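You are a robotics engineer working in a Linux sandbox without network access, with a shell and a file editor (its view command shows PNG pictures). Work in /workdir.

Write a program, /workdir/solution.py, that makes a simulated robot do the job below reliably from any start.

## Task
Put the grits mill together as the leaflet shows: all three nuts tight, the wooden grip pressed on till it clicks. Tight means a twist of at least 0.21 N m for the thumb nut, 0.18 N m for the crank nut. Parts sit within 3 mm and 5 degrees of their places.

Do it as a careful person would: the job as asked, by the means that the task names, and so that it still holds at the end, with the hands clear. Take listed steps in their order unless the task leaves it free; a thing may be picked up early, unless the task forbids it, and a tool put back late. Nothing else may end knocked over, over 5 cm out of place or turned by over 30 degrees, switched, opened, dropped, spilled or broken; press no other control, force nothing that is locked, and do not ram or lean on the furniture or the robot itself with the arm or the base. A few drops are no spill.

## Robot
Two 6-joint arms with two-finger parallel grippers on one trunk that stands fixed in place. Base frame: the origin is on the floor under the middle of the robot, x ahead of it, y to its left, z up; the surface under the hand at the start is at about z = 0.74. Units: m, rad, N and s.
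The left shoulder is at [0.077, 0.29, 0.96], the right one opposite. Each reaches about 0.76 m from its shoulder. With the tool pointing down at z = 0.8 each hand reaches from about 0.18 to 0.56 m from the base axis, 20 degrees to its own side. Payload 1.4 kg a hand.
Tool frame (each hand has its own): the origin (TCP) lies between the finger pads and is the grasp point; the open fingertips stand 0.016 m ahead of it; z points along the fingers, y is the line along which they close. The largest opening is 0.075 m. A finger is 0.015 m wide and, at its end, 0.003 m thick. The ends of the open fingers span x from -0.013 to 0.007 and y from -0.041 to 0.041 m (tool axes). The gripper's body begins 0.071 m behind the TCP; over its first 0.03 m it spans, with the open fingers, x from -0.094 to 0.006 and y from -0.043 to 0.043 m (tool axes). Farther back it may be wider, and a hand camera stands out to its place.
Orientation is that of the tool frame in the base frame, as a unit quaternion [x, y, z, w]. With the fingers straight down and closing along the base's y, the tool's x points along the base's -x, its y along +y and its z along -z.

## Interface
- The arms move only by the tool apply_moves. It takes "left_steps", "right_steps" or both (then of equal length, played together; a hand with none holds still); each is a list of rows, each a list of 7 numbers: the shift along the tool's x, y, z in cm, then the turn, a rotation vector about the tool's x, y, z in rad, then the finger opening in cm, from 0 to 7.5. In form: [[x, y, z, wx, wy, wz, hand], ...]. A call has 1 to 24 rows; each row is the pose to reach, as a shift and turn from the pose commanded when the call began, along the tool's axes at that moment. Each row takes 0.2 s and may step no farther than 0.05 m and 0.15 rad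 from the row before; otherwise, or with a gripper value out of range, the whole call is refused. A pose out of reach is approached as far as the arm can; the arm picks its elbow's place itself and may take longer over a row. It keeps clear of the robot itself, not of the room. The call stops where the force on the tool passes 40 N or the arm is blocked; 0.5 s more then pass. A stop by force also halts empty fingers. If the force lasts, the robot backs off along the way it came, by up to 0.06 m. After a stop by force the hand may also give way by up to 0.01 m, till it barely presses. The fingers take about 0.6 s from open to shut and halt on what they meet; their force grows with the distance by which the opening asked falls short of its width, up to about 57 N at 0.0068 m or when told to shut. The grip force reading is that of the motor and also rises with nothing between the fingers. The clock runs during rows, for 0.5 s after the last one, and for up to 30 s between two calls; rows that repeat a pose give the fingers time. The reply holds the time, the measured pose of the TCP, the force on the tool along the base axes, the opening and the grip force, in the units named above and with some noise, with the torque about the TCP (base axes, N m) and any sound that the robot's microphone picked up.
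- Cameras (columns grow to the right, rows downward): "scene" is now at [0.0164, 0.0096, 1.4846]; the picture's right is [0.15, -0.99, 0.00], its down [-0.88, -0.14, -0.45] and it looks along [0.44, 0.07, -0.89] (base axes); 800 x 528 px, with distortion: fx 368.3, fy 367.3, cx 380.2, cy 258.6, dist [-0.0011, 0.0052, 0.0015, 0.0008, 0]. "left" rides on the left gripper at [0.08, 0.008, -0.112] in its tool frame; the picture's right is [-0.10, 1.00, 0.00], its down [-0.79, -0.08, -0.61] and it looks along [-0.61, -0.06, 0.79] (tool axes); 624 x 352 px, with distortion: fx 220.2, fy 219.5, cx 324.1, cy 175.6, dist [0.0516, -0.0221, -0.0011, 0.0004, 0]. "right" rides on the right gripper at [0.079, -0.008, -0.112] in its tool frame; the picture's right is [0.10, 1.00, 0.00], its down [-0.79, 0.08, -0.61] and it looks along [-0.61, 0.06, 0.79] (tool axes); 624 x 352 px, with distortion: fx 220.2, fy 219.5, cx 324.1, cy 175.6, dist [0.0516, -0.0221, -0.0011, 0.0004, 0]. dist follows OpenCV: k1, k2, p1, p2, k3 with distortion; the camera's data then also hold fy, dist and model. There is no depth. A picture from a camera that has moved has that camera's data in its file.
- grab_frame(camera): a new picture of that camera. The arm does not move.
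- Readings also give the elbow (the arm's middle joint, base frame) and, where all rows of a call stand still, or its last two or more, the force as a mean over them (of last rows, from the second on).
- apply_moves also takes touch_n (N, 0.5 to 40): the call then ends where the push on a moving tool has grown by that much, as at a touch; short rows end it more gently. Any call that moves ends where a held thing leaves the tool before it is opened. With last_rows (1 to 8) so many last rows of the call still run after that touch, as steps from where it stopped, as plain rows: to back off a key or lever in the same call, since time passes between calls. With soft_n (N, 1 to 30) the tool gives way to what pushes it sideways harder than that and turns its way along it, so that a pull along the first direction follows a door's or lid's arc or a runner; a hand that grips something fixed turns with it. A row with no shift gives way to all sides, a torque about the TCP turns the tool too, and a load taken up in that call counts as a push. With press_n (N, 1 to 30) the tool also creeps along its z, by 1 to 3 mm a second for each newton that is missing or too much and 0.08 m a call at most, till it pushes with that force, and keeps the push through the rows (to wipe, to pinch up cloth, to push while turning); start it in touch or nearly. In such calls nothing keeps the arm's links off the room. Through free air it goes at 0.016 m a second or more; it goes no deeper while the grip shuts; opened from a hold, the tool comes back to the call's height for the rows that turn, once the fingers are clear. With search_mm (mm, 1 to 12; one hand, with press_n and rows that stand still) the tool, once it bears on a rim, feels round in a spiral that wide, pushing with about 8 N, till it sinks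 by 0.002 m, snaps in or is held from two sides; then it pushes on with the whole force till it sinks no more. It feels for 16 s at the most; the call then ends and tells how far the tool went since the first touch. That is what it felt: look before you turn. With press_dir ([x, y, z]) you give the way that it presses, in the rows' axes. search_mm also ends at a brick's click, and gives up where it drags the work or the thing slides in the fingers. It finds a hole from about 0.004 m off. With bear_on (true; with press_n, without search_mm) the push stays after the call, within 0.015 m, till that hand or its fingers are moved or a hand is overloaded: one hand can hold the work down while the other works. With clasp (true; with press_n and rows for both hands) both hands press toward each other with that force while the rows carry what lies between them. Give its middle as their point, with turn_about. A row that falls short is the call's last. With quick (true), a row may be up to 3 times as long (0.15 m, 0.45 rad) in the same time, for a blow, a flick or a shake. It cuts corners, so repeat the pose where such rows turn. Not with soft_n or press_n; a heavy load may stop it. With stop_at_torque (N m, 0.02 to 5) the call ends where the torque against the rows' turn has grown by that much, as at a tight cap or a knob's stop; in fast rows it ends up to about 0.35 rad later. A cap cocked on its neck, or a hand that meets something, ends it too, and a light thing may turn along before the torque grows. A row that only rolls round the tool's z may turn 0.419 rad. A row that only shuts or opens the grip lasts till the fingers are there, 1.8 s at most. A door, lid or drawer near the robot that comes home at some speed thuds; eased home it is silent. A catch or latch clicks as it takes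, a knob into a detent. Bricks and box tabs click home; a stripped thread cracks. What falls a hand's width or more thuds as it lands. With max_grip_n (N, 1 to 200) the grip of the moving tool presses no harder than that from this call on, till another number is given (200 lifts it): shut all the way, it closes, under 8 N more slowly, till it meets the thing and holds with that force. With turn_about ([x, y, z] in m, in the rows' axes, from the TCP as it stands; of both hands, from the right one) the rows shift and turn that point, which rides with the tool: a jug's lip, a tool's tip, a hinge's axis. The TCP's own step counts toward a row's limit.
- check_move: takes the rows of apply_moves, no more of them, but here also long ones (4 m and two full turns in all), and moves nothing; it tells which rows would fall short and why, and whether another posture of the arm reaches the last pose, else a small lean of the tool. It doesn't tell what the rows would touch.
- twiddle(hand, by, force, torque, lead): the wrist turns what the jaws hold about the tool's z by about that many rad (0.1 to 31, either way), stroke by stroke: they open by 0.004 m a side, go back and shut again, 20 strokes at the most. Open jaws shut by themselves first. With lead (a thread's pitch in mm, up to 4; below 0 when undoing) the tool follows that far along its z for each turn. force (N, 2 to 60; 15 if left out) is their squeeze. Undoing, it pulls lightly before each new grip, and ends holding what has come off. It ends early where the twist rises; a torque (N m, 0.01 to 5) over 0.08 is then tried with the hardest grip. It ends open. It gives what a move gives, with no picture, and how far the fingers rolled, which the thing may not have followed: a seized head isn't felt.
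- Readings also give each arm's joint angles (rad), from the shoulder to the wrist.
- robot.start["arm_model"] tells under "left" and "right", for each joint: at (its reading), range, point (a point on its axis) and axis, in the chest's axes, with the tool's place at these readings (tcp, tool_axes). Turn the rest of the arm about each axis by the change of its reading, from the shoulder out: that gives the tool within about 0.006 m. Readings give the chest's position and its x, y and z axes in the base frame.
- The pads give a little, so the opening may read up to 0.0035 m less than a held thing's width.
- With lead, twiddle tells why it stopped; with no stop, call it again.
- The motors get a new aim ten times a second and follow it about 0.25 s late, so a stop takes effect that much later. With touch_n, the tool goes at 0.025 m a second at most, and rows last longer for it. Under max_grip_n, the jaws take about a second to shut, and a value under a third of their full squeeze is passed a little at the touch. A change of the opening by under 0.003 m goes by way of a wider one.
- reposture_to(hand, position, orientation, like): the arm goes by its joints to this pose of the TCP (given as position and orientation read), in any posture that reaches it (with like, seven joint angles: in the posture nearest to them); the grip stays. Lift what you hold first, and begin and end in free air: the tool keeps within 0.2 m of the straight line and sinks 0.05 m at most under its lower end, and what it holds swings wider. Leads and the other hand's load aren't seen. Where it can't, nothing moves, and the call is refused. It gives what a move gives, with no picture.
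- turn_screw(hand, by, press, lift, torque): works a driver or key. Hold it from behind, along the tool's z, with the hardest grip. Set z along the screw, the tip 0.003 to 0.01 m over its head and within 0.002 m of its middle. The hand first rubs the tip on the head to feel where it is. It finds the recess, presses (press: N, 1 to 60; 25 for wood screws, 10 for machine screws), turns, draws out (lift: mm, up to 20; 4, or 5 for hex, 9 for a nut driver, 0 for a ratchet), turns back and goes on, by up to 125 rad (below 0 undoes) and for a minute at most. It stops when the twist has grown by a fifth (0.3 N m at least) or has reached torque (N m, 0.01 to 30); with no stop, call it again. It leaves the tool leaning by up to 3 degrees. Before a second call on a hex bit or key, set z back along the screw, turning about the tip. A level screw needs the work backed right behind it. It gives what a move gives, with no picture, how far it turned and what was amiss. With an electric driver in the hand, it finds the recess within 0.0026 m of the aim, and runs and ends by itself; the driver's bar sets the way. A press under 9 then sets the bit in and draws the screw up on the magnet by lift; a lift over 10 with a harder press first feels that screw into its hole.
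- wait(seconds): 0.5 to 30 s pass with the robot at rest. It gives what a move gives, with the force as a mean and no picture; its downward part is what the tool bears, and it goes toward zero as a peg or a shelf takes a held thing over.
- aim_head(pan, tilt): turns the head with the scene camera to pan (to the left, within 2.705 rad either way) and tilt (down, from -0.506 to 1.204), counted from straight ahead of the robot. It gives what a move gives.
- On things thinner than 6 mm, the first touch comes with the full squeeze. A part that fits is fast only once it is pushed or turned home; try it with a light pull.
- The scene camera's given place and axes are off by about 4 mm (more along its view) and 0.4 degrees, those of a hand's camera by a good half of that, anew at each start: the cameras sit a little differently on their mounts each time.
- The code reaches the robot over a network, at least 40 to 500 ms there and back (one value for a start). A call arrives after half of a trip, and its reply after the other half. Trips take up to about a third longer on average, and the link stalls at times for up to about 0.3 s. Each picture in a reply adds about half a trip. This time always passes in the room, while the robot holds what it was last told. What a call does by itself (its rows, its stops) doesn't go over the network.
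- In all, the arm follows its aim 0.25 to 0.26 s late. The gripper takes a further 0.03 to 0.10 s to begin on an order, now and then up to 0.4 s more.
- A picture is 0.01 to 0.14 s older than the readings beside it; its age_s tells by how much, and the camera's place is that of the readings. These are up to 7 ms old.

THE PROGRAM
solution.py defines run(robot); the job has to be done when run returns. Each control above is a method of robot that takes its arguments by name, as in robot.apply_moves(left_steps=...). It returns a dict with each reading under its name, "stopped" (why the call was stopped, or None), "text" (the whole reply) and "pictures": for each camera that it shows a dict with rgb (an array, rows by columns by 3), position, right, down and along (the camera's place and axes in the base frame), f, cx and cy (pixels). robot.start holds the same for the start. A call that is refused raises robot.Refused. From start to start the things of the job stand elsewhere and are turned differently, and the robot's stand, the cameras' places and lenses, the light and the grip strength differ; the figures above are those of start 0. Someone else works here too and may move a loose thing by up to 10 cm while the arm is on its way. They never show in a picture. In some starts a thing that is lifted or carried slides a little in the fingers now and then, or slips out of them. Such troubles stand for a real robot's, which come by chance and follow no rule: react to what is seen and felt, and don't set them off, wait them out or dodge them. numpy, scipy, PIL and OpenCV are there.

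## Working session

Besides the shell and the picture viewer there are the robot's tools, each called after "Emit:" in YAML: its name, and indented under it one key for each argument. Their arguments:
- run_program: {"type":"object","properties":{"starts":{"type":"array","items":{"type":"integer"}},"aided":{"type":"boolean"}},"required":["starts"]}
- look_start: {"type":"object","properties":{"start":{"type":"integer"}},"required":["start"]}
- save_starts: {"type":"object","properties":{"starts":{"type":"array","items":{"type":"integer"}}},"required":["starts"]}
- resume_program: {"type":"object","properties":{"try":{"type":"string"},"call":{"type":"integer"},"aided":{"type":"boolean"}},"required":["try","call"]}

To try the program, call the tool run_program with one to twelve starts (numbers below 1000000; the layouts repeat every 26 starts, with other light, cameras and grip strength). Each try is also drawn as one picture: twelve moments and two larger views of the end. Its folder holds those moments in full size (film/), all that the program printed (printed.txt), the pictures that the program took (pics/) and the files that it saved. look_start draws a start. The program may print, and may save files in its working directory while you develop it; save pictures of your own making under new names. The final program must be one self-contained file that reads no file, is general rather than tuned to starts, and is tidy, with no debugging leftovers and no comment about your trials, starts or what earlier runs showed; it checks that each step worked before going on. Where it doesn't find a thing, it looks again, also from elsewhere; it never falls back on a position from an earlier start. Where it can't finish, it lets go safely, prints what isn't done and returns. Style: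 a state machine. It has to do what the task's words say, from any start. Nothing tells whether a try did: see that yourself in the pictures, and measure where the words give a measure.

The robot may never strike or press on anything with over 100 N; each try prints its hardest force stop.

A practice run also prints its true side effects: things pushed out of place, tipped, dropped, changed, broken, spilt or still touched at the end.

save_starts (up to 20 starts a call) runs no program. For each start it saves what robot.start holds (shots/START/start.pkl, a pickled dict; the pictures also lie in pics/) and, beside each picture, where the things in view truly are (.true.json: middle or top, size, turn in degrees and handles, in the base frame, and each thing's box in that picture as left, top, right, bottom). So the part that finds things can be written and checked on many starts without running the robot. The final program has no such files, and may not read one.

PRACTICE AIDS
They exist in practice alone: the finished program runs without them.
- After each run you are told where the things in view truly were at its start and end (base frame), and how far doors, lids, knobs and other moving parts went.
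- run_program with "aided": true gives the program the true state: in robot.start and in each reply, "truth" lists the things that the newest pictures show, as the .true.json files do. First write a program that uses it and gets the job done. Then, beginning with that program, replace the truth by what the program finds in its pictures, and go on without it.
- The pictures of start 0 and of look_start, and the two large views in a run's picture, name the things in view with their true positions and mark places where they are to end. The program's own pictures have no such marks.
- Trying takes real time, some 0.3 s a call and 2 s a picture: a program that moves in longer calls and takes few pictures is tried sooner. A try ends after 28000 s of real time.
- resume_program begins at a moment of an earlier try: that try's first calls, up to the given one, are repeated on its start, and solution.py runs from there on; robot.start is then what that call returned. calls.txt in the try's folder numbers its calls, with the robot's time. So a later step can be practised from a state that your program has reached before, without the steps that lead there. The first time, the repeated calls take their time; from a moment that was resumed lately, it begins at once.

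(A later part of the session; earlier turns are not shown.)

```bash
cd /workdir; cat dev/src/20_shapes.py
```

```text
# ---------------------------------------------------------------------------- drawings of the parts

class Shape:
    """A solid made of lofts: stacks of rings that run up the outside and down the inside.

    The lofts of the body have the shape's colour, those of the trim any other. With smooth,
    only the outline shows in a picture; otherwise the creases do too.
    """

    def __init__(self, colour, body, trim=(), smooth=False):
        self.colour = colour
        quads, edges = [], []
        for rings in [*body, *trim]:
            here = np.array(rings) / 1000
            above, beside = np.roll(here, -1, 0), np.roll(here, -1, 1)
            across = np.roll(above, -1, 1)
            normal = unit(np.cross(across - here, above - beside))
            quads.append(np.stack([here, beside, across, above, normal], 2).reshape(-1, 5, 3))
            for edge in ([here, beside, normal, np.roll(normal, 1, 0)],
                         [above, here, normal, np.roll(normal, 1, 1)]):
                edges.append(np.stack(edge, 2).reshape(-1, 4, 3))
        self.quads, self.normals = np.vstack(quads)[:, :4], np.vstack(quads)[:, 4]
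        self.is_trim = np.arange(len(self.quads)) >= sum(map(len, quads[:len(body)]))
        start, end, left, right = np.vstack(edges).transpose(1, 0, 2)
        length, along = norm(end - start, axis=1), unit(end - start)
        bend = np.arctan2((np.cross(left, right) * along).sum(1), (left * right).sum(1))
        shows = (length > 1e-4) & ((bend > 0.01) | (bend < -0.5))
        counts = np.where(shows, np.ceil(length / 0.002), 0).astype(int)
        edge = np.repeat(np.arange(len(start)), counts)
        share = (np.arange(len(edge)) - (np.cumsum(counts) - counts)[edge] + 0.5) / counts[edge]
        self.points = start[edge] + (end - start)[edge] * share[:, None]
        self.steps = (end - start)[edge] / counts[edge, None]
        self.left, self.right, self.convex = left[edge], right[edge], bend[edge] > 0
        self.sharp = np.abs(bend[edge]) > (1.3 if smooth else 0.5)
        self.centre = (self.points.min(0) + self.points.max(0)) / 2
        self.radius = norm((self.points - self.centre)[:, :2], axis=1).max()


def circle(radius, z, count=24, x=0):
    angle = around(count)
    return np.c_[x + radius * np.cos(angle), radius * np.sin(angle), np.full(count, z)]


def hexagon(flats, z, count=24):
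    return circle(flats / 2 / np.cos(around(count) % (PI / 3) - PI / 6), z, count)


def lathe(profile, count=24, x=0):
    return [circle(max(radius, 0.01), z, count, x) for radius, z in profile]


def oblong(x0, x1, half, corner, z):
    centres = [(x1 - corner, half - corner), (x0 + corner, half - corner),
               (x0 + corner, corner - half), (x1 - corner, corner - half)]
    return np.array([(x + corner * np.cos(angle), y + corner * np.sin(angle), z)
                     for k, (x, y) in enumerate(centres)
                     for angle in (k + np.linspace(0, 1, 5)) * PI / 2])


def plate(x0, x1, half, corner, z0, z1, hole_x=0.0, hole=0.01):
    return [oblong(x0, x1, half, corner, z) for z in (z0, z1)] + [
        oblong(hole_x - hole, hole_x + hole, hole, 0.99 * hole, z) for z in (z1, z0)]


def finger(sign):
    """One finger, with its pad in the plane y = 0."""
    levels = [-70.5, -12.7, 0, 14.1]
    columns = [-84, -30.2, -18.3, -5.5], [5.3] * 4, [4.3, 0.9, 0, 0], [31.6, 7.6, 5.2, 2.7]
    sections = [(-20, -19.9, 10, 10.1, levels[0])]
    sections += [(*(np.interp(z, levels, column) for column in columns), z)
                 for z in (-70.5, -40, -12.7, -6, 0, 7, 14.1)]
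    sections += [(-2, -1.9, 1, 1.1, levels[-1])]
    return Shape("black", [[np.array([[back, inner, z], [front, inner, z], [front, outer, z],
                                      [back, outer, z]])[::sign] * [1, sign, 1]
                            for back, front, inner, outer, z in sections]])


SHAPES = {
    "board": Shape("white", [plate(-125, 125, 150, 12, 0, 10)]),
    "socket": Shape("white", [lathe([(7, 0), (13.6, 0), (13.6, 30), (7, 30)])]),
    "base": Shape(
        "red",
        [plate(-100, 100, 72, 22, 5, 13), lathe([(0, 13), (39.7, 13), (39.7, 33), (0, 33)], 48)]
        + [lathe([(0, 13), (8.5, 13), (8.5, 82.3), (0, 82.3)], x=x) for x in (-78, 78)],
        [[hexagon(25, 33), hexagon(25, 44.6), circle(6, 44.6), circle(6, 33)]]
        + [lathe([(0, 82.3), (3.8, 82.3), (3.8, 96), (2.8, 97), (0, 97)], 16, x)
           for x in (-78, 78)]),
    "pan": Shape("grey", [lathe([(41, 0), (63.6, 0), (66.1, 22), (63.7, 22), (61.2, 2.5),
                                 (43.4, 2.5), (43.4, 18), (41, 18)], 48)]),
    "bed stone": Shape("grey", [lathe([(19, 0), (45, 0), (45, 19.7), (19, 19.7)], 48)],
                       [lathe([(7.2, 10), (19, 10), (19, 19.7), (12, 19.7), (12, 34), (7.2, 34)])]),
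    "spindle": Shape("steel", [lathe([(0, 0), (4.5, 0), (6, 2), (6, 48), (7.7, 48), (7.7, 68.6),
                                      (6, 69.6), (6, 126), (5.4, 126), (5.4, 136), (3.9, 136),
                                      (3.9, 142), (2.9, 143), (0, 143)], 16)]),
    "runner stone": Shape("sand", [lathe([(21, 0), (45, 0), (45, 21.3), (21, 21.3)], 48)],
                          [lathe([(7.6, 14), (14, 14), (14, 38), (7.6, 38)])]),
    "case": Shape(
        "cream",
        [lathe([(48, 0), (51, 0), (51, 45.3), (26.4, 45.7), (26.4, 58), (22.6, 58), (22.6, 42.7),
                (48, 42.3)], 48),
         plate(49, 91, 12, 0.2, 42.8, 48, 78, 4.4), plate(-91, -49, 12, 0.2, 42.8, 48, -78, 4.4)]),
    "thumb nut": Shape("brass", [lathe([(4.1, 0), (7.3, 0), (7.3, 5.3), (13.8, 5.3), (13.8, 15),
                                        (4.1, 15)])]),
    "hopper": Shape("copper", [lathe([(19.2, 0), (21.4, 0), (21.4, 12.2), (26.8, 12.2),
                                      (26.8, 15.2), (21.4, 15.2), (21.4, 16), (43, 41.7), (43, 54),
                                      (40.4, 54), (40.4, 42.7), (19.2, 17)], 36)]),
    "crank": Shape("black", [lathe([(5.4, 0), (12, 0), (12, 9.7), (5.4, 9.7)]),
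                             plate(10, 84, 6, 0.01, 0.7, 9.1, 40),
                             lathe([(0, 0), (9, 0), (9, 9.7), (3.8, 9.7), (3.8, 27), (2.8, 28),
                                    (0, 28)], x=84)]),
    "crank nut": Shape("black", [lathe([(0, 10), (4.2, 10), (4.2, 0), (12.5, 0), (12.5, 12.8),
                                        (10.2, 16), (0, 16)])], smooth=True),
    "grip": Shape("walnut", [lathe([(0, 20), (4.2, 20), (4.2, 0), (10.6, 0), (10.6, 18.6),
                                    (13, 29.4), (13, 32), (9.3, 41), (0, 41)])], smooth=True),
    "finger+": finger(1),
    "finger-": finger(-1),
}

# The range of log(R/G), log(B/G) and log(G) of each colour, beside the boards' white.
COLOURS = {
    "white": [(-0.03, 0.03), (-0.04, 0.03), (-0.5, 0.3)],
    "wood": [(0.14, 0.26), (-0.36, -0.19), (-1.1, 0.0)],
    "red": [(0.42, 1.1), (-0.17, 0.05), (-1.9, -0.5)],
    "copper": [(0.37, 0.8), (-0.52, -0.22), (-1.9, -0.3)],
    "brass": [(0.08, 0.42), (-1.2, -0.47), (-1.6, 0.1)],
    "walnut": [(0.2, 0.42), (-0.28, -0.1), (-1.8, -0.85)],
    "sand": [(0.1, 0.17), (-0.19, -0.1), (-1.0, -0.1)],
    "cream": [(0.0, 0.07), (-0.17, -0.075), (-0.8, 0.1)],
    "grey": [(-0.02, 0.06), (-0.08, 0.04), (-1.2, -0.42)],
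    "steel": [(-0.02, 0.08), (-0.1, 0.04), (-0.9, -0.3)],
    "black": [(-0.05, 0.1), (-0.1, 0.1), (-2.5, -0.85)],
}


def kind_of(name):
    return name.rstrip(" 12")


def shape_of(name):
    return SHAPES[kind_of(name)]


@dataclass(frozen=True)
class Part:
    """What the job needs to know about a part; heights are above the base's feet."""
    seat: float = 0.0           # height of its underside in the finished mill
    entry: float = 0.0          # height at which it first meets what guides it
    clear: float = 0.0          # height from which it must come straight down
    hold: tuple = (0, 0, 0)     # the point that the fingers take, in its own frame
    width: float = 0.0          # its thickness there
    gap: float = 0.02           # how much wider the fingers open
    lean: float = 0.0           # the slope of the wall that they pinch
    weight: float = 0.0
    rests: tuple = (0.0,)       # the tilts at which it lies still on level ground
    leans: float = 0.25         # how far the edge of a board may tilt it from those
    period: float = 0.0         # the turn after which it looks the same; 0 for a round part


PARTS = {
    "board": Part(leans=0, period=PI),
    "base": Part(hold=(0, 0, 0.043), width=0.026, leans=0, period=PI),
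    "pan": Part(0.014, 0.034, 0.11, (0, 0.0641, 0.015), 0.0024, 0.016, 0.113, 1.5),
    "bed stone": Part(0.034, 0.046, 0.11, (0, 0, 0.031), 0.024, weight=3.4),
    "spindle": Part(0.02, 0.068, 0.11, (0, 0, 0.092), 0.012, weight=1.2,
                    rests=(0, PI / 2), leans=0),
    "runner stone": Part(0.054, 0.149, 0.177, (0, 0, 0.0335), 0.028, weight=3.4),
    "case": Part(0.04, 0.054, 0.177, (0, 0, 0.056), 0.0525, weight=1.5, period=PI),
    "thumb nut": Part(0.088, 0.097, 0.125, (0, 0, 0.011), 0.0275, weight=0.3,
                      rests=(0, PI / 2, PI), leans=0.8),
    "hopper": Part(0.086, 0.098, 0.177, (0, 0.0417, 0.052), 0.0026, 0.016, weight=1.0,
                   rests=(0, 1.05, PI)),
    "crank": Part(0.146, 0.163, 0.18, (0.022, 0, 0.009), 0.012, weight=0.8,
                  rests=(0, PI / 2), leans=0.45, period=2 * PI),
    "crank nut": Part(0.156, 0.163, 0.185, (0, 0, 0.0095), 0.025, weight=0.2,
                      rests=(0, PI / 2, PI), leans=0.8),
    "grip": Part(0.156, 0.174, 0.19, (0, 0, 0.029), 0.025, weight=0.1, rests=(0, 1.5)),
}
LEAFLET = ["pan", "bed stone", "spindle", "runner stone", "case", "thumb nut 1", "thumb nut 2",
           "hopper", "crank", "crank nut", "grip"]
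BOARDS = ["board 1", "board 2"]
STUD_X, PIN_X = 0.078, 0.084
SOCKET = np.array([0.08, 0.07, 0.01])


def part_of(name):
    return PARTS[kind_of(name)]
```

```bash
cd /workdir; cat dev/src/30_view.py
```

```text
# ---------------------------------------------------------------------------- pictures

Outline = namedtuple("Outline", "points pixels normals weights")


def paint(canvas, polygons, values):
    for polygon, value in zip(np.round(polygons * 8).astype(np.int32), values):
        cv2.fillConvexPoly(canvas, polygon, float(value), shift=3)
    return canvas


def facing(shape, pose):
    """Which quads of a shape face a camera, in whose frame it has this pose."""
    return ((shape.quads[:, 0] - inv(pose)[:3, 3]) * shape.normals).sum(1) < 0


class View:
    """One picture. Its methods take points and poses in the camera's frame."""

    def __init__(self, camera, picture):
        self.camera = camera
        self.focal = np.array([picture["f"], picture.get("fy", picture["f"])])
        self.middle = np.array([picture["cx"], picture["cy"]])
        self.lens = np.array(picture.get("dist", np.zeros(5)), float)
        left, _, right = np.linalg.svd(np.c_[picture["right"], picture["down"], picture["along"]])
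        self.given = shift(*picture["position"])
        self.given[:3, :3] = left @ right
        self.image = cv2.GaussianBlur(np.asarray(picture["rgb"], np.float32), (0, 0), 0.5)
        self.size = np.array(self.image.shape[1::-1])
        self.cover = np.full(self.image.shape[:2], 9, np.float32)   # depth of what is in the way
        self.white = np.zeros(3, np.float32)
        self.colour_maps = {}

    def project(self, points):
        flat = np.clip(points[..., :2] / np.maximum(points[..., 2:], 1e-3), -9, 9)
        k1, k2, p1, p2, _ = self.lens
        r2 = np.minimum((flat ** 2).sum(-1, keepdims=True), 3.0)
        bent = flat * (1 + k1 * r2 + k2 * r2 ** 2 + 2 * flat @ [[p2], [p1]]) + r2 * [p2, p1]
        return bent * self.focal + self.middle

    def ray(self, pixel):
        ray = np.r_[(pixel - self.middle) / self.focal, 1]
        for _ in range(4):
            ray[:2] += (pixel - self.project(ray)) / self.focal
        return ray

    def sample(self, image, pixels):
        spot = np.clip(np.round(pixels).astype(int), 0, self.size - 1)
        return image[spot[..., 1], spot[..., 0]]

    def shows(self, points):
        pixels = self.project(points)
        inside = ((pixels > 3) & (pixels < self.size - 4)).all(-1) & (points[..., 2] > 0.02)
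        return inside & (points[..., 2] < self.sample(self.cover, pixels))

    def hide_behind(self, items):
        quads = np.vstack([apply(pose, shape.quads[facing(shape, pose)]) for shape, pose in items])
        quads = quads[quads[..., 2].min(1) > 0.01]
        depth = quads[..., 2].min(1)
        order = np.argsort(-depth)
        layer = paint(np.full_like(self.cover, 9), self.project(quads[order]), depth[order] + 0.002)
        self.cover = np.minimum(self.cover, cv2.erode(layer, np.ones((5, 5))))

    @cached_property
    def tones(self):
        red, green, blue = cv2.split(np.log(cv2.GaussianBlur(self.image, (0, 0), 0.6) + 8))
        return cv2.merge([red - green, blue - green, green])

    def likeness(self, colour):
        """How well each pixel has a colour, from 0 to 1."""
        if colour not in self.colour_maps:
            low, high = np.array(COLOURS[colour], np.float32).T + self.white
            off = (self.tones - np.clip(self.tones, low, high)) / np.float32([0.03, 0.035, 0.15])
            self.colour_maps[colour] = np.exp(-(off ** 2).sum(2))
        return self.colour_maps[colour]

    @cached_property
    def edge_maps(self):
        """How plainly an edge runs near each pixel, for eight directions of its normal."""
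        soft = cv2.GaussianBlur(self.image, (0, 0), 0.7)
        down, right = np.gradient(soft, axis=(0, 1)) / (soft.mean(2, keepdims=True) + 25)
        power = (down ** 2 + right ** 2).sum(2) + 1e-9
        maps = []
        for angle in around(8, PI):
            share = ((right * np.cos(angle) + down * np.sin(angle)) ** 2).sum(2) / power
            maps.append(cv2.GaussianBlur(share ** 3 * power / (power + 0.04 ** 2), (0, 0), 1.0))
        return np.array(maps, np.float32)

    def outlines(self, items, gap=2.5):
        """The edges that show of each (shape, pose), as points about gap pixels apart."""
        fronts = [facing(shape, pose) for shape, pose in items]
        quads = np.vstack([apply(pose, shape.quads[front])
                           for (shape, pose), front in zip(items, fronts)])
        planes = np.vstack([shape.normals[front] @ pose[:3, :3].T
                            for (shape, pose), front in zip(items, fronts)])
        ahead = quads[..., 2].min(1) > 0.005
        quads, planes = quads[ahead], planes[ahead]
        found = []
        for shape, pose in items:
            sight = shape.points - inv(pose)[:3, 3]
            left, right = (sight * shape.left).sum(1) < 0, (sight * shape.right).sum(1) < 0
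            contour = (left != right) & shape.convex
            index = np.flatnonzero(contour | (left & right & shape.sharp))
            points = apply(pose, shape.points[index])
            pixels = self.project(points)
            along = self.project(points + shape.steps[index] @ pose[:3, :3].T) - pixels
            keep = np.diff(np.cumsum(norm(along, axis=1)) // gap, prepend=0) > 0
            keep &= self.shows(points)
            outward = unit(shape.left[index] + shape.right[index]) @ pose[:3, :3].T
            lifted = points + 0.0002 * outward - 0.0012 * unit(points)
            keep[keep] = ~self.behind(lifted[keep], quads, planes)
            found.append(Outline(points[keep], pixels[keep], unit(along[keep, ::-1]) * [1, -1],
                                 np.where(contour[index[keep]], 1.0, 0.4)))
        return found

    @staticmethod
    def behind(points, quads, planes):
        spots, corners = points[:, :2] / points[:, 2:], quads[..., :2] / quads[..., 2:]
        (x0, y0), (x1, y1), (x, y) = corners.min(1).T, corners.max(1).T, spots.T[..., None]
        point, quad = np.nonzero((x >= x0) & (x <= x1) & (y >= y0) & (y <= y1))
        a = corners[quad] - spots[point, None]
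        b = np.roll(a, -1, 1)
        within = (a[..., 0] * b[..., 1] <= a[..., 1] * b[..., 0]).all(1)
        beyond = (planes[quad] * (points[point] - quads[quad, 0])).sum(1) < -1e-5
        return np.bincount(point[within & beyond], minlength=len(points)) > 0

    def edges_near(self, outline, reach):
        """The offsets and strengths of the five plainest edges across each point of an outline."""
        offsets = np.arange(-reach - 1, reach + 1.01, 0.5)
        line = outline.pixels[:, None] + outline.normals[:, None] * offsets[:, None]
        along = outline.normals[:, None, ::-1] * [-1, 1]
        profile = np.mean([cv2.remap(self.image, (line + step * along).astype(np.float32), None,
                                     cv2.INTER_CUBIC, borderMode=cv2.BORDER_REPLICATE)
                           for step in (-1.2, 0, 1.2)], axis=0)
        slope = norm(profile[:, 2:] - profile[:, :-2], axis=2)
        before, here, after = slope[:, :-2], slope[:, 1:-1], slope[:, 2:]
        at = offsets[2:-2] + 0.25 * (before - after) / np.minimum(before - 2 * here + after, -1e-6)
        peak = (here >= before) & (here > after)
        power = (peak * here / (profile[:, 2:-2].mean(2) + 25)) ** 2
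        best = np.argsort(-power, 1)[:, :5]
        return (np.take_along_axis(at * peak, best, 1),
                np.take_along_axis(power / (power + 0.06 ** 2), best, 1))

    def support(self, outline):
        """How much of an outline the picture bears out, and how much there is of it."""
        if len(outline.points) == 0:
            return 0.0, 0.0
        offsets, strength = self.edges_near(outline, 2)
        return (strength * np.exp(-offsets ** 2)).max(1) @ outline.weights, outline.weights.sum()

    def colour_match(self, shape, pose, reach):
        """The shape's colour inside its outline less that outside, for each shift up to reach."""
        front = facing(shape, pose)
        pixels = np.clip(self.project(apply(pose, shape.quads[front])), -50, self.size + 50)
        low = pixels.min((0, 1)).astype(int) - 6
        size = pixels.max((0, 1)).astype(int) + 7 - low
        drawn = paint(np.zeros(size[::-1], np.uint8), pixels - low, 1 + shape.is_trim[front])
        inside = (drawn == 1) & (cv2.erode(drawn, np.ones((2, 2))) > 0)
        outside = (drawn == 0) & (cv2.dilate(drawn, np.ones((9, 9))) > 0)
        crop = np.c_[np.eye(2), reach - low]
        seen = (self.cover > apply(pose, shape.centre)[2]).astype(np.float32)
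        seen, like = (cv2.warpAffine(image, crop, tuple(map(int, size + 2 * reach)))
                      for image in (seen, self.likeness(shape.colour)))
        means = []
        for mask in (inside.astype(np.float32), outside.astype(np.float32)):
            total, count = (cv2.matchTemplate(image, mask, cv2.TM_CCORR)
                            for image in (like * seen, seen))
            means.append(total / np.maximum(count, 0.4 * mask.sum() + 1))
        return means[0] - 0.8 * means[1]

    def best_shift(self, shape, pose, reach):
        """The shift in pixels that best lays a shape on the picture, and how well it does."""
        extent = norm(np.ptp(self.project(apply(pose, shape.points[::10])), axis=0))
        outline = self.outlines([(shape, pose)], max(2.5, extent / 20))[0]
        edges = np.zeros((2 * reach + 1,) * 2, np.float32)
        angles = np.arctan2(outline.normals[:, 1], outline.normals[:, 0])
        for pixel, angle, weight in zip(outline.pixels, angles, outline.weights):
            edge_map = self.edge_maps[round(angle * 8 / PI) % 8]
            edges += weight * cv2.getRectSubPix(edge_map, edges.shape, tuple(pixel))
        score = edges / (outline.weights.sum() + 3) + self.colour_match(shape, pose, reach)
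        _, best, _, where = cv2.minMaxLoc(score)
        return np.array(where) - reach, best


# ---------------------------------------------------------------------------- the filter

COARSE, FINE = (12, 9, 6, 4, 2.5, 1.5, 1, 0.7), (4, 2.5, 1.5, 1, 0.7)


class Estimate:
    """A tree of uncertain frames with one joint covariance.

    Each node has six unknowns: a twist of its frame, or for an arm the errors of its joints.
    """

    def __init__(self):
        self.parent, self.frame, self.slot = {}, {}, {}
        self.joints, self.joint_errors = {}, {}
        self.covariance = np.zeros((0, 0))

    def put(self, name, parent, frame, spread=0.0):
        """Set a node anew; spread holds the deviations of its twist."""
        if name not in self.slot:
            self.slot[name] = slice(len(self.covariance), len(self.covariance) + 6)
            self.covariance = np.pad(self.covariance, (0, 6))
        self.parent[name], self.frame[name] = parent, frame
        self.covariance[self.slot[name]] = self.covariance[:, self.slot[name]] = 0
        self.loosen(name, spread)

    def loosen(self, name, spread, axes=np.eye(4)):
        """Add doubt along and about axes, which are given in the node's frame."""
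        scaled = adjoint(axes) * spread
        self.covariance[self.slot[name], self.slot[name]] += scaled @ scaled.T

    def locate(self, name):
        """A node's pose, and the twist that each unknown gives it."""
        if name is None:
            return np.eye(4), np.zeros((6, len(self.covariance)))
        pose, rates = self.locate(self.parent[name])
        if name in self.joints:
            tool, twists = forward(name, self.joints[name] + self.joint_errors[name])
            rates[:, self.slot[name]] = adjoint(pose) @ twists
            return pose @ tool, rates
        pose = pose @ self.frame[name]
        rates[:, self.slot[name]] = adjoint(pose)
        return pose, rates

    def pose(self, name):
        return self.locate(name)[0]

    def outlines(self, view, names):
        to_camera = inv(self.pose(view.camera))
        return view.outlines([(shape_of(name), to_camera @ self.pose(name)) for name in names])

    def fit(self, view, names, widths):
        """Draw the named things onto the picture's edges, looking less widely each round."""
        count = len(self.covariance)
        moved, after = np.zeros(count), self.covariance
        for width in widths:
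            outlines = self.outlines(view, names)
            outline = Outline(*map(np.concatenate, zip(*outlines)))
            if len(outline.points) == 0:
                break
            slopes = np.vstack([self.slopes(view, *pair) for pair in zip(names, outlines)])
            offsets, strength = view.edges_near(outline, int(2.5 * width + 2))
            strength = strength ** 2 * outline.weights[:, None]
            step = np.zeros(count)
            for sigma in width * np.array([1, 0.8, 0.65]):
                share = strength * np.exp(-((offsets - (slopes @ step)[:, None]) / sigma) ** 2 / 2)
                share /= (share.sum(1, keepdims=True) + 0.15) * 2.5 * (sigma ** 2 + 0.1)
                information = (slopes.T * share.sum(1)) @ slopes
                gain = inv(np.eye(count) + self.covariance @ information)
                step = gain @ (self.covariance @ (slopes.T @ (share * offsets).sum(1)) - moved)
                after = gain @ self.covariance
            self.move(step)
            moved += step
        self.covariance = (after + after.T) / 2

    def slopes(self, view, name, outline):
        """How far each unknown moves each point of an outline along its normal, in pixels."""
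        camera, camera_rates = self.locate(view.camera)
        moved = view.project(outline.points[:, None] + 1e-6 * np.eye(3)) - outline.pixels[:, None]
        pull = (moved * outline.normals[:, None]).sum(2) @ camera[:3, :3].T / 1e-6
        wrench = np.c_[pull, np.cross(apply(camera, outline.points), pull)]
        return wrench @ (self.locate(name)[1] - camera_rates)

    def move(self, step):
        for name, slot in self.slot.items():
            if name in self.joints:
                self.joint_errors[name] = self.joint_errors[name] + step[slot]
            else:
                self.frame[name] = self.frame[name] @ from_twist(step[slot])
```

```bash
cd /workdir; cat dev/lib2.py; cat dev/geo.py | head -80; cat dev/vis.py; cat dev/lay.py
```

```text
import time, pickle, builtins
np.set_printoptions(suppress=True, linewidth=200)
inv=np.linalg.inv
def print(*a):
    with open('out.txt','a') as f: builtins.print(*a,file=f)
def down(p, yaw=0., pitch=0., roll=0.): return mk(rz(yaw)@ry(np.pi-pitch)@rx(roll),p)
def rv(R): return Rot.from_matrix(R[:3,:3]).as_rotvec()
def ex(v): return Rot.from_rotvec(v).as_matrix()
def sh(T,d): return mk(None,d)@T
def up(T,d): return sh(T,[0,0,d])
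def spin(T,c,a): return mk(None,c)@mk(rz(a))@mk(None,-np.array(c))@T
LOG=[]; KP=np.array([80,80,80,10,10,10.])
class Rig:
    def __init__(s,robot): s.robot=robot; s.r=robot.start; s.tr=robot.start.get('truth')
    def call(s,f,**kw):
        r=getattr(s.robot,f)(**kw); s.r=r; s.tr=r.get('truth') or s.tr
        extra=[l for l in r['text'].split('\n') if not l.startswith(('left_','right_','t:','chest','head','truth')) and 'joints allow' not in l]
        if extra: print('    >>',f,' | '.join(extra)[:600])
        return r
    def pic(s,c,tag=''):
        r=s.robot.grab_frame(camera=c); s.tr=r.get('truth')
        LOG.append(dict(kind='pic',h=c,tag=tag,pic=r['pictures'][c],truth=s.tr,r={k:v for k,v in s.r.items() if k!='pictures'}))
    def t(s,n,near=None):
        l=[t for t in s.tr if t['name']==n]
        if near is not None: l.sort(key=lambda t:np.linalg.norm(np.array(t['centre'][:2])-near[:2]))
        return l[0] if l else None
    def show(s,n,near=None):
        t=s.t(n,near); print('  =',n.split()[-1],*(t['centre'][:2]+[t['foot_top_z'][0],t['yaw'],t['tilt']] if t else []))
class Arm:
    def __init__(s,rig,h): s.rig=rig; s.h=h; s.cmd=s.pose; s.w=rig.r[h+'_grip_width'] if rig.r[h+'_grip_force']<5 else 0; s.w=min(s.w,0.075); s.load=0
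    @property
    def q(s): return np.delete(s.rig.r[s.h+'_joint angles'],2)
    @property
    def pose(s): return mk(fk(s.h,s.q)[:3,:3],s.rig.r[s.h+'_position'])
    def post(s,T):
        s.rig.call('reposture_to',hand=s.h,position=T[:3,3].tolist(),orientation=Rot.from_matrix(T[:3,:3]).as_quat().tolist()); s.cmd=T.copy()
    def rows(s,poses,**kw):
        out=[]; last=s.cmd
        for T in poses:
            D=inv(last)@T; n=int(max(np.linalg.norm(D[:3,3])/0.049,np.linalg.norm(rv(D))/0.147))+1
            out+=[last@mk(ex(rv(D)*i/n),D[:3,3]*i/n) for i in range(1,n+1)]; last=T
        for k in range(0,len(out),20):
            Ds=[inv(s.cmd)@T for T in out[k:k+20]]
            r=s.rig.call('apply_moves',**{s.h+'_steps':[[float(x) for x in [*D[:3,3]*100,*rv(D),s.w*100]] for D in Ds]},**kw); s.cmd=s.cmd@Ds[-1]
            if r['stopped']: s.cmd=s.pose; break
    def lead(s,q,way,push=0):
        far=UPPER*np.sin(q[1])+FORE*np.sin(q[1]+q[2]-BEND)-0.35
        hi=np.array([.004,.018+.045*far,.010,.011,.011,.011]); lo=np.array([.004,.022+.083*far,.018,.011,.011,.011])
        return (hi-lo)/2+way*(hi+lo)/2+jacobian(s.h,q)[2]*(s.load-push)/KP
    def joints(s,qs,push=0,hold=1,tag='',**kw):
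        prev=s.q; P=[]; way=np.zeros(6); q0=s.q
        for q in qs:
            mv=np.abs(q-prev)>0.0015; way=np.where(mv,np.sign(q-prev),way); prev=np.where(mv,q,prev)
            P.append(fk(s.h,q+s.lead(q,way,push)))
        s.rows(P+P[-1:]*hold,**kw); r=s.rig.r
        LOG.append(dict(kind='move',h=s.h,tag=tag,cmd=s.cmd.copy(),qs=np.array([q0]+list(qs)),way=way,load=s.load,push=push,r={k:v for k,v in r.items() if k!='pictures'}))
        if tag or r['stopped']: print(s.h[0],tag,'t',r['t'],'p',s.pose[:3,3],'err',((s.pose-fk(s.h,q))[:3,3]*1000).round(1),'dq',((s.q-q)*1000).round(0),'F',r[s.h+'_wrist_force'],r[s.h+'_torque'],'g',r[s.h+'_grip_width'],r[s.h+'_grip_force'],r['stopped'] or '')
    def go(s,T,w=None,v=0.035,line=True,**kw):
        if margin(s.h,T)<0.02: raise RuntimeError('UNREACH %s %s'%(T[:3,3],ik(s.h,T)))
        if w is not None: s.w=w
        A=fk(s.h,s.q); D=inv(A)@T; n=int(max(np.linalg.norm(D[:3,3])/v,np.linalg.norm(rv(D))/0.12))+1
        f=np.r_[np.arange(1,n)/n,1-0.3/n,1]
        s.joints([ik(s.h,A@mk(ex(rv(D)*x),D[:3,3]*x)) if line else s.q+(ik(s.h,T)-s.q)*x for x in f],**kw)
    def grip(s,w,**kw):
        s.w=w; s.rows([s.cmd]*2,**kw); print(s.h[0],'grip',s.rig.r[s.h+'_grip_width'],s.rig.r[s.h+'_grip_force'],s.pose[:3,3])
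    def az(s,p): return np.arctan2(p[1]-0.3*SIDE[s.h],p[0]-0.06)
    def nudge(s,d,tag='nudge'):
        q=s.q; J=jacobian(s.h,q); dq=np.zeros(6); dq[3:5]=np.linalg.solve(J[:2,3:5],d[:2]); b=np.zeros(6); b[3:5]=0.02
        s.joints([q+dq-b,q+dq-b,q+dq-b/2,q+dq],tag=tag)
    def sink(s,d,push=0,n=3,tag='sink'):
        q=s.q; e=np.eye(6)[1]*d/-jacobian(s.h,q)[2,1]; s.joints([q+e*i/n for i in range(1,n+1)],push=push,tag=tag)
def run(robot):
    try: main(Rig(robot))
    finally: pickle.dump(LOG,open('log.pkl','wb'))
from vis import *
D=dict(
base=dict(b0=2,sz=97,t=12,cr=16,ch=1.5,pr=35,pz=30,pch=1.5,hx=23,hz=40,hole=6.3,px=78,por=8,poz=82,sr=4),
pan=dict(r1=66,r0=63,wo=2,ri=36.5,wi=2.2,zi=18,fl=2),
bed=dict(r=45,h=20,ch=1,pr=18,hr=12,ho=7),
runner=dict(r=45,h=22,ch=1.5,eye=20,hr=13,hx=15),
spindle=dict(r=6,z0=44,z1=66,z2=124,z3=134,hx=10,sr=4),
case=dict(r=51,z1=42,z2=48,nr=24,ni=20,ew=13,e0=38,e1=42,hx=78,hr=4.7),
hopper=dict(nr=19.5,ni=17,f0=9,f1=12,fr=24,c0=16,c1=44,w=2.5),
crank=dict(t=10,aw=6,at=9,px=84,pr=4,hx=11,a0=1),
thumb=dict(r=13.8,ho=4,z0=4,r0=9,ch=1),
cap=dict(z1=13,rt=9,r=13),
grip=dict(r0=10,z1=16,r1=10.5,z2=28,z3=36,rt=8),
board=dict(cr=12,sx=80,sy=70,sr=12),
)
def build(n,d,counts=None):
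    class P: pass
    p=P(); p.__dict__.update(d)
    if n=='base':
        L=[('red',[slab(-100,100,72,p.cr,p.b0),slab(-100,100,72,p.cr,p.t),slab(-1,1,1,.5,p.t),slab(-1,1,1,.5,0)]),
           ('red',lathe([(0,p.t),(p.pr,p.t),(p.pr,p.pz),(0,p.pz)])),
           ('iron',[hexagon(p.hx,p.pz,24),hexagon(p.hx,p.hz,24),circle(p.hole,p.hz,24),circle(p.hole,p.pz,24)])]
        for x in (-p.px,p.px): L+=[('red',lathe([(0,p.t),(p.por,p.t),(p.por,p.poz),(0,p.poz)],24,x)),('steel',lathe([(0,p.poz),(p.sr,p.poz),(p.sr,p.sz-1),(p.sr-1,p.sz),(0,p.sz)],16,x))]
    if n=='pan': L=[('steel',lathe([(p.ri,0),(p.r0,0),(p.r1,22),(p.r1-p.wo,22),(p.r0-p.wo,p.fl),(p.ri+p.wi,p.fl),(p.ri+p.wi,p.zi),(p.ri,p.zi)]))]
    if n=='bed': L=[('granite',lathe([(p.pr,0),(p.r,0),(p.r,p.h),(p.pr,p.h)])),('iron',lathe([(p.ho,10),(p.pr,10),(p.pr,p.h),(p.hr,p.h),(p.hr,34),(p.ho,34)],24))]
    if n=='runner': L=[('sand',lathe([(p.eye,0),(p.r,0),(p.r,p.h),(p.eye,p.h)])),('iron',[circle(p.hr,14),circle(p.hr,38),hexagon(p.hx,38),hexagon(p.hx,14)])]
    if n=='spindle': L=[('steel',lathe([(0,0),(p.r-1,0),(p.r,1),(p.r,p.z0)],24)+[hexagon(14,p.z0,24),hexagon(14,p.z1,24)]+lathe([(p.r,p.z1+1),(p.r,p.z2)],24)+[hexagon(p.hx,p.z2,24),hexagon(p.hx,p.z3,24)]+lathe([(p.sr,p.z3),(p.sr,142),(p.sr-1,143),(0,143)],24))]
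    if n=='case':
        L=[('cream',lathe([(48,0),(p.r,0),(p.r,p.z1),(p.nr,p.z2),(p.nr,58),(p.ni,58),(p.ni,p.z2-3),(48,p.z1-3)]))]
        for s in (1,-1):
            rings=[slab(49,91,p.ew,.2,p.e0),slab(49,91,p.ew,.2,p.e1),slab(p.hx-p.hr-.01,p.hx+p.hr+.01,p.hr+.01,p.hr,p.e1),slab(p.hx-p.hr-.01,p.hx+p.hr+.01,p.hr+.01,p.hr,p.e0)]
            L.append(('cream',[r*[s,s,1] for r in rings]))
    if n=='hopper': L=[('copper',lathe([(p.ni,0),(p.nr,0),(p.nr,p.f0),(p.fr,p.f0),(p.fr,p.f1),(p.nr,p.f1),(p.nr,p.c0),(43,p.c1),(43,54),(43-p.w,54),(43-p.w,p.c1+1),(p.ni,p.c0+1)]))]
    if n=='crank': L=[('iron',[circle(12,0,24),circle(12,p.t,24),hexagon(p.hx,p.t,24),hexagon(p.hx,0,24)]),('iron',[slab(10,p.px,p.aw,.01,p.a0,1),slab(10,p.px,p.aw,.01,p.at,1),slab(40,40.02,.01,.001,p.at,1),slab(40,40.02,.01,.001,p.a0,1)]),('iron',lathe([(0,0),(93-p.px,0),(93-p.px,p.t),(p.pr,p.t),(p.pr,27),(p.pr-1,28),(0,28)],24,p.px))]
    if n=='thumb': L=[('brass',lathe([(p.ho,0),(p.r0,0),(p.r0,p.z0),(p.r,p.z0),(p.r,15),(p.ho,15)],24))]
    if n=='cap': L=[('black',lathe([(0,0),(p.r,0),(p.r,p.z1),(p.rt,16),(0,16)],24))]
    if n=='grip': L=[('walnut',lathe([(0,0),(p.r0,0),(p.r1,p.z1),(13,p.z2),(13,p.z3),(p.rt,41),(0,41)],24))]
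    if n=='board' or n=='board2':
        L=[('white',[slab(-125,125,150,p.cr,0),slab(-125,125,150,p.cr,10),slab(-1,1,1,.5,10),slab(-1,1,1,.5,0)])]
        if n=='board': L.append(('white',[r+[p.sx,p.sy,0] for r in lathe([(7,10),(p.sr,10),(p.sr,40),(7,40)],24)]))
    return Shape(L,counts)
NAMES={'grits mill base':'base','meal pan':'pan','bed stone':'bed','mill spindle':'spindle','runner stone':'runner','stone case':'case','hopper':'hopper','mill crank':'crank','thumb nut':'thumb','crank nut':'cap','crank grip':'grip','white board':'board'}
def tpose(t):
    n=NAMES[t['name']]
    if n=='board' and t['size'][2]<0.02: n='board2'
    T=mk(rz(np.radians(t['yaw'])),t['centre'])@mk(None,(-0.0405 if n=='crank' else 0,0,0)); T[2,3]=t['foot_top_z'][0] if t['tilt']==0 else t['centre'][2]-t['size'][2]/2
    return n,T
import cv2
from kin import *
inv=np.linalg.inv
def rv(R): return Rot.from_matrix(R[:3,:3]).as_rotvec()
def ex(v): return Rot.from_rotvec(v).as_matrix()
def app(T,p): return np.asarray(p)@T[:3,:3].T+T[:3,3]
def unit(v): return v/np.maximum(np.linalg.norm(v,axis=-1,keepdims=True),1e-12)
def circle(r,z,n=48,x=0):
    a=np.arange(n)*2*np.pi/n
    return np.c_[x+r*np.cos(a),r*np.sin(a),np.full(n,z)]
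def hexagon(flats,z,n=48,turn=0.):
    a=np.arange(n)*2*np.pi/n
    return circle(flats/2/np.cos((a-turn)%(np.pi/3)-np.pi/6),z,n)
def slab(x0,x1,half,r,z,n=5):
    out=[]
    for k,(x,y) in enumerate([(x1-r,half-r),(x0+r,half-r),(x0+r,r-half),(x1-r,r-half)]):
        a=(k+np.linspace(0,1,n))*np.pi/2
        out.append(np.c_[x+r*np.cos(a),y+r*np.sin(a),np.full(n,z)])
    return np.vstack(out)
def lathe(profile,n=48,x=0): return [circle(max(r,0.01),z,n,x) for r,z in profile]
class Shape:
    """lofts: (material, rings); rings run up the outside and down the inside, closed."""
    def __init__(s,lofts,counts=None):
        Q,QM,A,B,N1,N2,M,K=[],[],[],[],[],[],[],[]
        for k,(m,rings) in enumerate(lofts):
            v=np.array(rings)/1000; up=np.roll(v,-1,0); nx=np.roll(v,-1,1); far=np.roll(up,-1,1)
            n=unit(np.cross(far-v,up-nx)*1e6)
            Q.append(np.stack([v,nx,far,up],2).reshape(-1,4,3)); QM+=[m]*len(Q[-1])
            for a,b,n2 in ((v,nx,np.roll(n,1,0)),(up,v,np.roll(n,1,1))):
                A.append(a.reshape(-1,3)); B.append(b.reshape(-1,3)); N1.append(n.reshape(-1,3)); N2.append(n2.reshape(-1,3)); M+=[m]*len(A[-1]); K+=[k]*len(A[-1])
        s.quads=np.vstack(Q); s.qmat=np.array(QM); s.qn=unit(np.cross(s.quads[:,2]-s.quads[:,0],s.quads[:,3]-s.quads[:,1])*1e6)
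        A,B,N1,N2=map(np.vstack,(A,B,N1,N2)); ln=np.linalg.norm(B-A,axis=1); t=unit(B-A)
        bend=np.arctan2((np.cross(N1,N2)*t).sum(1),(N1*N2).sum(1))
        s.counts=np.where((ln>1e-4)&((bend>0.01)|(bend<-0.5)),np.ceil(ln/0.002),0).astype(int) if counts is None else counts
        i=np.repeat(np.arange(len(A)),s.counts); f=(np.arange(len(i))-np.repeat(np.cumsum(s.counts)-s.counts,s.counts)+0.5)/s.counts[i]
        s.p=A[i]+(B-A)[i]*f[:,None]; s.t=(B-A)[i]/s.counts[i,None]; s.n1=N1[i]; s.n2=N2[i]; s.bend=bend[i]; s.mat=np.array(M)[i]; s.loft=np.array(K)[i]
class View:
    def __init__(s,pic):
        s.K=np.array([[pic['f'],0,pic['cx']],[0,pic['fy'],pic['cy']],[0,0,1]]); s.dist=np.array(pic['dist'],float)
        u,_,vt=np.linalg.svd(np.c_[pic['right'],pic['down'],pic['along']])
        s.T=mk(u@vt,pic['position']); s.T0=s.T.copy()
        s.rgb=pic['rgb']; s.h,s.w=s.rgb.shape[:2]
        s.img=cv2.GaussianBlur(np.log(s.rgb.astype(np.float32)+25),(0,0),0.5)
        s.lin=cv2.GaussianBlur(s.rgb.astype(np.float32),(0,0),0.5)
        s.mask=np.zeros((s.h,s.w),np.uint8)
    def px(s,P):
        z=np.maximum(P[...,2],1e-3); x=np.clip(P[...,0]/z,-9,9); y=np.clip(P[...,1]/z,-9,9); r=np.minimum(x*x+y*y,3.0); k1,k2,p1,p2,_=s.dist
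        g=1+k1*r+k2*r*r
        return np.stack([s.K[0,0]*(x*g+2*p1*x*y+p2*(r+2*x*x))+s.K[0,2],s.K[1,1]*(y*g+p1*(r+2*y*y)+2*p2*x*y)+s.K[1,2]],-1)
    def ray(s,uv):
        xy=cv2.undistortPoints(np.array(uv,float).reshape(-1,1,2),s.K,s.dist).reshape(-1,2)
        return np.c_[xy,np.ones(len(xy))]@s.T[:3,:3].T
    def on(s,uv,z):
        d=s.ray(uv); return s.T[:3,3]+d*((z-s.T[2,3])/d[:,2:])
def edges(view,items,gap=2.5):
    """items: (shape, pose in camera). returns per item indices of visible samples, contour flag, outward sign"""
    quads=[];normals=[]
    for sh,T in items:
        q=app(T,sh.quads); n=sh.qn@T[:3,:3].T; ok=((n*q[:,0]).sum(1)<0)&(q[:,:,2].min(1)>0.005); quads.append(q[ok]); normals.append(n[ok])
    q=np.vstack(quads); qn=np.vstack(normals); qd=(qn*q[:,0]).sum(1); q2=(q[:,:,:2]/q[:,:,2:]).astype(np.float32); lo=q2.min(1); hi=q2.max(1)
    out=[]
    for sh,T in items:
        d=sh.p-inv(T)[:3,3]; f1=(d*sh.n1).sum(1)<0; f2=(d*sh.n2).sum(1)<0
        contour=(f1!=f2)&(sh.bend>0); i=np.flatnonzero(contour|(f1&f2&(np.abs(sh.bend)>0.5)))
        P=app(T,sh.p[i]); uv=view.px(P); ln=np.linalg.norm(view.px(P+sh.t[i]@T[:3,:3].T)-uv,axis=1)
        ok=(np.diff(np.floor(np.cumsum(ln)/gap),prepend=0)>0)&(P[:,2]>0.02)&(uv.min(1)>3)&(uv[:,0]<view.w-4)&(uv[:,1]<view.h-4)
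        ok[ok]=view.mask[uv[ok,1].round().astype(int),uv[ok,0].round().astype(int)]==0
        i=i[ok]; P=P[ok]; nb=unit(sh.n1[i]+sh.n2[i])@T[:3,:3].T; P=P+nb*0.0002; P=P-unit(P)*0.0012; p=(P[:,:2]/P[:,2:]).astype(np.float32)
        a,b=np.nonzero((p[:,None,0]>=lo[:,0])&(p[:,None,0]<=hi[:,0])&(p[:,None,1]>=lo[:,1])&(p[:,None,1]<=hi[:,1]))
        e=q2[b]-p[a,None]; e2=np.roll(e,-1,1)
        hit=((e[:,:,0]*e2[:,:,1]-e[:,:,1]*e2[:,:,0])<=0).all(1)&((qn[b]*P[a]).sum(1)<qd[b]-1e-5)
        ok=np.ones(len(i),bool); ok[a[hit]]=False
        out.append((i[ok],contour[i[ok]]))
    return out
def frame(view,sh,T,i):
    P=app(T,sh.p[i]); uv=view.px(P); t=unit(view.px(P+sh.t[i]@T[:3,:3].T*0.01)-uv); n=np.c_[t[:,1],-t[:,0]]
    o=view.px(P+(sh.n1[i]+sh.n2[i])@T[:3,:3].T*1e-5)-uv
    return P,uv,n*np.where((o*n).sum(1)<0,-1,1)[:,None]
def peaks(view,uv,n,reach,keep=5):
    s=np.arange(-reach-1,reach+1.01,0.5); t=np.c_[-n[:,1],n[:,0]]; prof=0
    for o in (-1.2,0,1.2):
        xy=(uv[:,None]+n[:,None]*s[None,:,None]+t[:,None]*o).astype(np.float32)
        prof=prof+cv2.remap(view.lin,xy[...,0],xy[...,1],cv2.INTER_CUBIC,borderMode=cv2.BORDER_REPLICATE)/3
    g=np.linalg.norm(prof[:,2:]-prof[:,:-2],axis=2); lum=prof[:,2:-2].mean(2); s=s[2:-2]
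    a,b,c=g[:,:-2],g[:,1:-1],g[:,2:]
    pos=s+0.25*(a-c)/np.minimum(a-2*b+c,-1e-6); e=np.where((b>=a)&(b>c),b/(lum+25),0)
    k=np.argsort(-e,1)[:,:keep]; e=np.take_along_axis(e,k,1)
    return np.where(e>0,np.take_along_axis(pos,k,1),0), e*e/(e*e+0.08**2)
def jac(view,P,n):
    """d(n.uv)/dP"""
    uv=view.px(P); return np.stack([((view.px(P+1e-6*e)-uv)*n).sum(1)/1e-6 for e in np.eye(3)],1)
def draw(view,items,scale=3,crop=None,cols=None):
    im=cv2.resize(view.rgb[:,:,::-1],None,fx=scale,fy=scale,interpolation=cv2.INTER_CUBIC)
    im=(255*(im/255.)**0.75).astype(np.uint8); al=[]
    for k,((sh,T),(i,c)) in enumerate(zip(items,edges(view,items))):
        uv=view.px(app(T,sh.p[i])); al.append(uv)
        for (u,v),cc in zip((uv+0.5)*scale-0.5,c): cv2.circle(im,(int(round(u*4)),int(round(v*4))),3,(0,255,0) if cc else (255,255,0),-1,cv2.LINE_AA,2)
    if crop is not None:
        uv=al[crop] if isinstance(crop,int) else np.vstack([al[c] for c in crop])
        if len(uv):
            lo=np.maximum((uv.min(0)-12)*scale,0).astype(int); hi=((uv.max(0)+12)*scale).astype(int); im=im[lo[1]:hi[1],lo[0]:hi[0]]
    return im
def sheet(ims,cols,size,path='/workdir/v/a.png',labels=None,rot=True):
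    W,H=size; out=np.zeros((H*((len(ims)+cols-1)//cols),W*cols,3),np.uint8)
    for k,im in enumerate(ims):
        f=min(W/im.shape[1],H/im.shape[0]); im=cv2.resize(im,(int(im.shape[1]*f),int(im.shape[0]*f)),interpolation=cv2.INTER_AREA if f<1 else cv2.INTER_CUBIC)
        if rot: im=im[::-1,::-1].copy()
        if labels: cv2.putText(im,str(labels[k]),(3,14),0,0.5,(0,0,0),3); cv2.putText(im,str(labels[k]),(3,14),0,0.5,(0,255,255),1)
        out[k//cols*H:k//cols*H+im.shape[0],k%cols*W:k%cols*W+im.shape[1]]=im
    cv2.imwrite(path,out)
import json,glob,cv2,numpy as np
def things(s):
    T={}
    for f in glob.glob(f'/workdir/shots/{s}/pics/*.true.json'):
        for t in json.load(open(f))['things']: T[(t['name'],tuple(t['centre']))]=t
    return list(T.values())
if __name__=='__main__':
    col={'grits mill base':(0,0,200),'meal pan':(150,150,150),'bed stone':(70,70,70),'mill spindle':(255,0,0),'runner stone':(120,170,210),'stone case':(0,180,0),'hopper':(0,110,230),'mill crank':(0,0,0),'thumb nut':(0,200,220),'crank nut':(200,0,200),'crank grip':(20,50,110),'white board':(210,210,210),'leaflet':(255,200,150)}
    W,H,k=330,190,220; out=np.full((H*6,W*5,3),255,np.uint8)
    for s in range(26):
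        im=out[s//5*H:s//5*H+H,s%5*W:s%5*W+W]; P=lambda x,y:(int(W/2+15-y*k),int(H+5-x*k))
        for y in (.3,-.3): cv2.circle(im,P(.06,y),int(.48*k),(230,230,180),1)
        cv2.line(im,P(.15,.7),P(.15,-.7),(0,0,0),1)
        for t in sorted(things(s),key=lambda t:-t['size'][0]):
            c=t['centre']; a=np.radians(t['yaw']); u=np.array([np.cos(a),np.sin(a)])*t['size'][0]/2; v=np.array([-np.sin(a),np.cos(a)])*t['size'][1]/2
            if t['name'] in('grits mill base','stone case','mill crank','white board','leaflet'): cv2.polylines(im,[np.array([P(*(c[:2]+i*u+j*v)) for i,j in((1,1),(1,-1),(-1,-1),(-1,1))])],True,col[t['name']],1,cv2.LINE_AA)
            else: cv2.circle(im,P(*c[:2]),max(2,int(t['size'][0]/2*k)),col.get(t['name'],(255,0,255)),-1,cv2.LINE_AA)
        cv2.putText(im,str(s),(3,16),0,.6,(0,0,0),1); cv2.rectangle(im,(0,0),(W,H),(0,0,0))
    cv2.imwrite('/workdir/v/a.png',out)
```

```bash
cd /workdir; python dev/lay.py; cp v/a.png v/lay.png; ls shots/0/pics; cat dev/pr3.py | head -80; cat dev/o.sh; cat dev/mont.py
```

```text
000_left.json
000_left.png
000_left.true.json
000_right.json
000_right.png
000_right.true.json
000_scene.json
000_scene.png
000_scene.true.json
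def main(g):
    g.pic('scene'); L=Arm(g,'left'); R=Arm(g,'right'); tr={t['name']:t for t in g.tr[::-1]}; B=np.array(tr['grits mill base']['centre']); B[2]=0.74; by=np.radians(tr['grits mill base']['yaw'])
    foot=lambda n:np.r_[tr[n]['centre'][:2],tr[n]['foot_top_z'][0]]
    R.post(down([0.33,-0.3,0.95],0,0.3)); LP=down([0.3,0.45,0.95],0.5,0.1); L.post(down([0.3,0.3,0.96],0,0.2));  tr={t['name']:t for t in g.tr[::-1]}
    def pick(A,n,p,yaw,pitch,w,lift=0.13):
        T=down(p,yaw,pitch); A.go(up(T,0.15 if p[2]<0.82 else 0.08),w=w,line=False); A.go(up(T,0.04)); g.pic(A.h,'pre '+n); A.go(T,v=0.012); g.pic(A.h,'at '+n); A.grip(0); g.show(n,A.pose[:3,3]); A.go(up(T,lift)); g.pic(A.h,'held '+n); g.show(n,A.pose[:3,3])
    def centre(A,n,c):
        for i in range(4):
            e=np.r_[c[:2]-g.t(n,c)['centre'][:2],0]
            if np.abs(e).max()<0.0005: break
            if np.linalg.norm(e)>0.004: A.go(sh(A.pose,e))
            else: A.nudge(e,'')
            g.show(n,A.pose[:3,3])
    def both(t): g.pic('right',t); g.pic('left',t)
    def let(A,n,w,d=0.08):
        A.load=0; A.joints([A.q],tag='relax'); A.grip(w); g.show(n,A.pose[:3,3]); A.go(up(A.pose,d)); both('done '+n); g.show(n,A.pose[:3,3])


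    def screw(A,n,P,z,yaw,N=22,S=1.4):
        T=down(P+[0,0,z],yaw,0); A.go(down(P+[0,0,z+0.07],yaw,0.2),w=0.04,line=False); A.go(up(T,0.02)); A.go(sh(T,[0,-0.003,0]),v=0.012); g.pic(A.h,'screw')
        A.grip(0,max_grip_n=30); A.joints([A.q]); T=down(A.pose[:3,3],yaw,0); c=T[:3,3].copy(); print('c',c)
        for i in range(N):
            A.grip(0.038); A.joints([ik(A.h,spin(T,c,a)) for a in np.arange(0 if i==0 else -S,S+.01,0.14)],tag='back'); A.grip(0)
            A.joints([ik(A.h,spin(T,c,a)) for a in np.arange(S,-S-.01,-0.14)],push=2,tag='stroke',stop_at_torque=0.4); g.show(n,P); T=up(T,-0.0006)
            if g.r['stopped']: break
        for j in range(5):
            A.cmd=A.cmd@mk(rz(0.02)); A.rig.call('apply_moves',**{A.h+'_steps':[[0,0,0,0,0,0.02,0]]*3}); print('more',A.q,g.r[A.h+'_torque'],g.r[A.h+'_wrist_force']); g.show(n,P)
        A.grip(0.04,max_grip_n=200); A.cmd=A.pose; A.go(up(A.pose,0.03)); g.pic(A.h,'tight')
    screw(L,'thumb nut',B+rz(by)[:,0]*0.078,0.115,-0.6)
sed -e 's/  */ /g' -e 's/\. / /g' -e 's/\[ /[/g' -e 's/, /,/g' -e 's/0\./\./g' /workdir/runs/$1*/out.txt | cut -c1-${2:-400}
import sys, cv2, numpy as np
# usage: mont.py cols scale rot180 files...
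c=int(sys.argv[1]); s=float(sys.argv[2]); rot=int(sys.argv[3]); ims=[]
for f in sys.argv[4:]:
    crop=None
    if ':' in f: f,cr=f.split(':'); crop=[int(x) for x in cr.split(',')]
    im=cv2.imread(f)
    if crop: im=im[crop[1]:crop[3],crop[0]:crop[2]]
    if rot and 'scene' not in f: im=im[::-1,::-1]
    im=cv2.resize(im,None,fx=s,fy=s,interpolation=cv2.INTER_CUBIC if s>=1 else cv2.INTER_AREA)
    cv2.putText(im,f.split('/')[-1][:-4],(4,14),0,0.5,(0,255,255),1); ims.append(im)
H=max(i.shape[0] for i in ims); W=max(i.shape[1] for i in ims)
out=np.zeros((H*((len(ims)+c-1)//c),W*c,3),np.uint8)
for k,i in enumerate(ims): out[k//c*H:k//c*H+i.shape[0],k%c*W:k%c*W+i.shape[1]]=i
import os
cv2.imwrite(os.environ.get('O','/workdir/v/a.png'),out)
```

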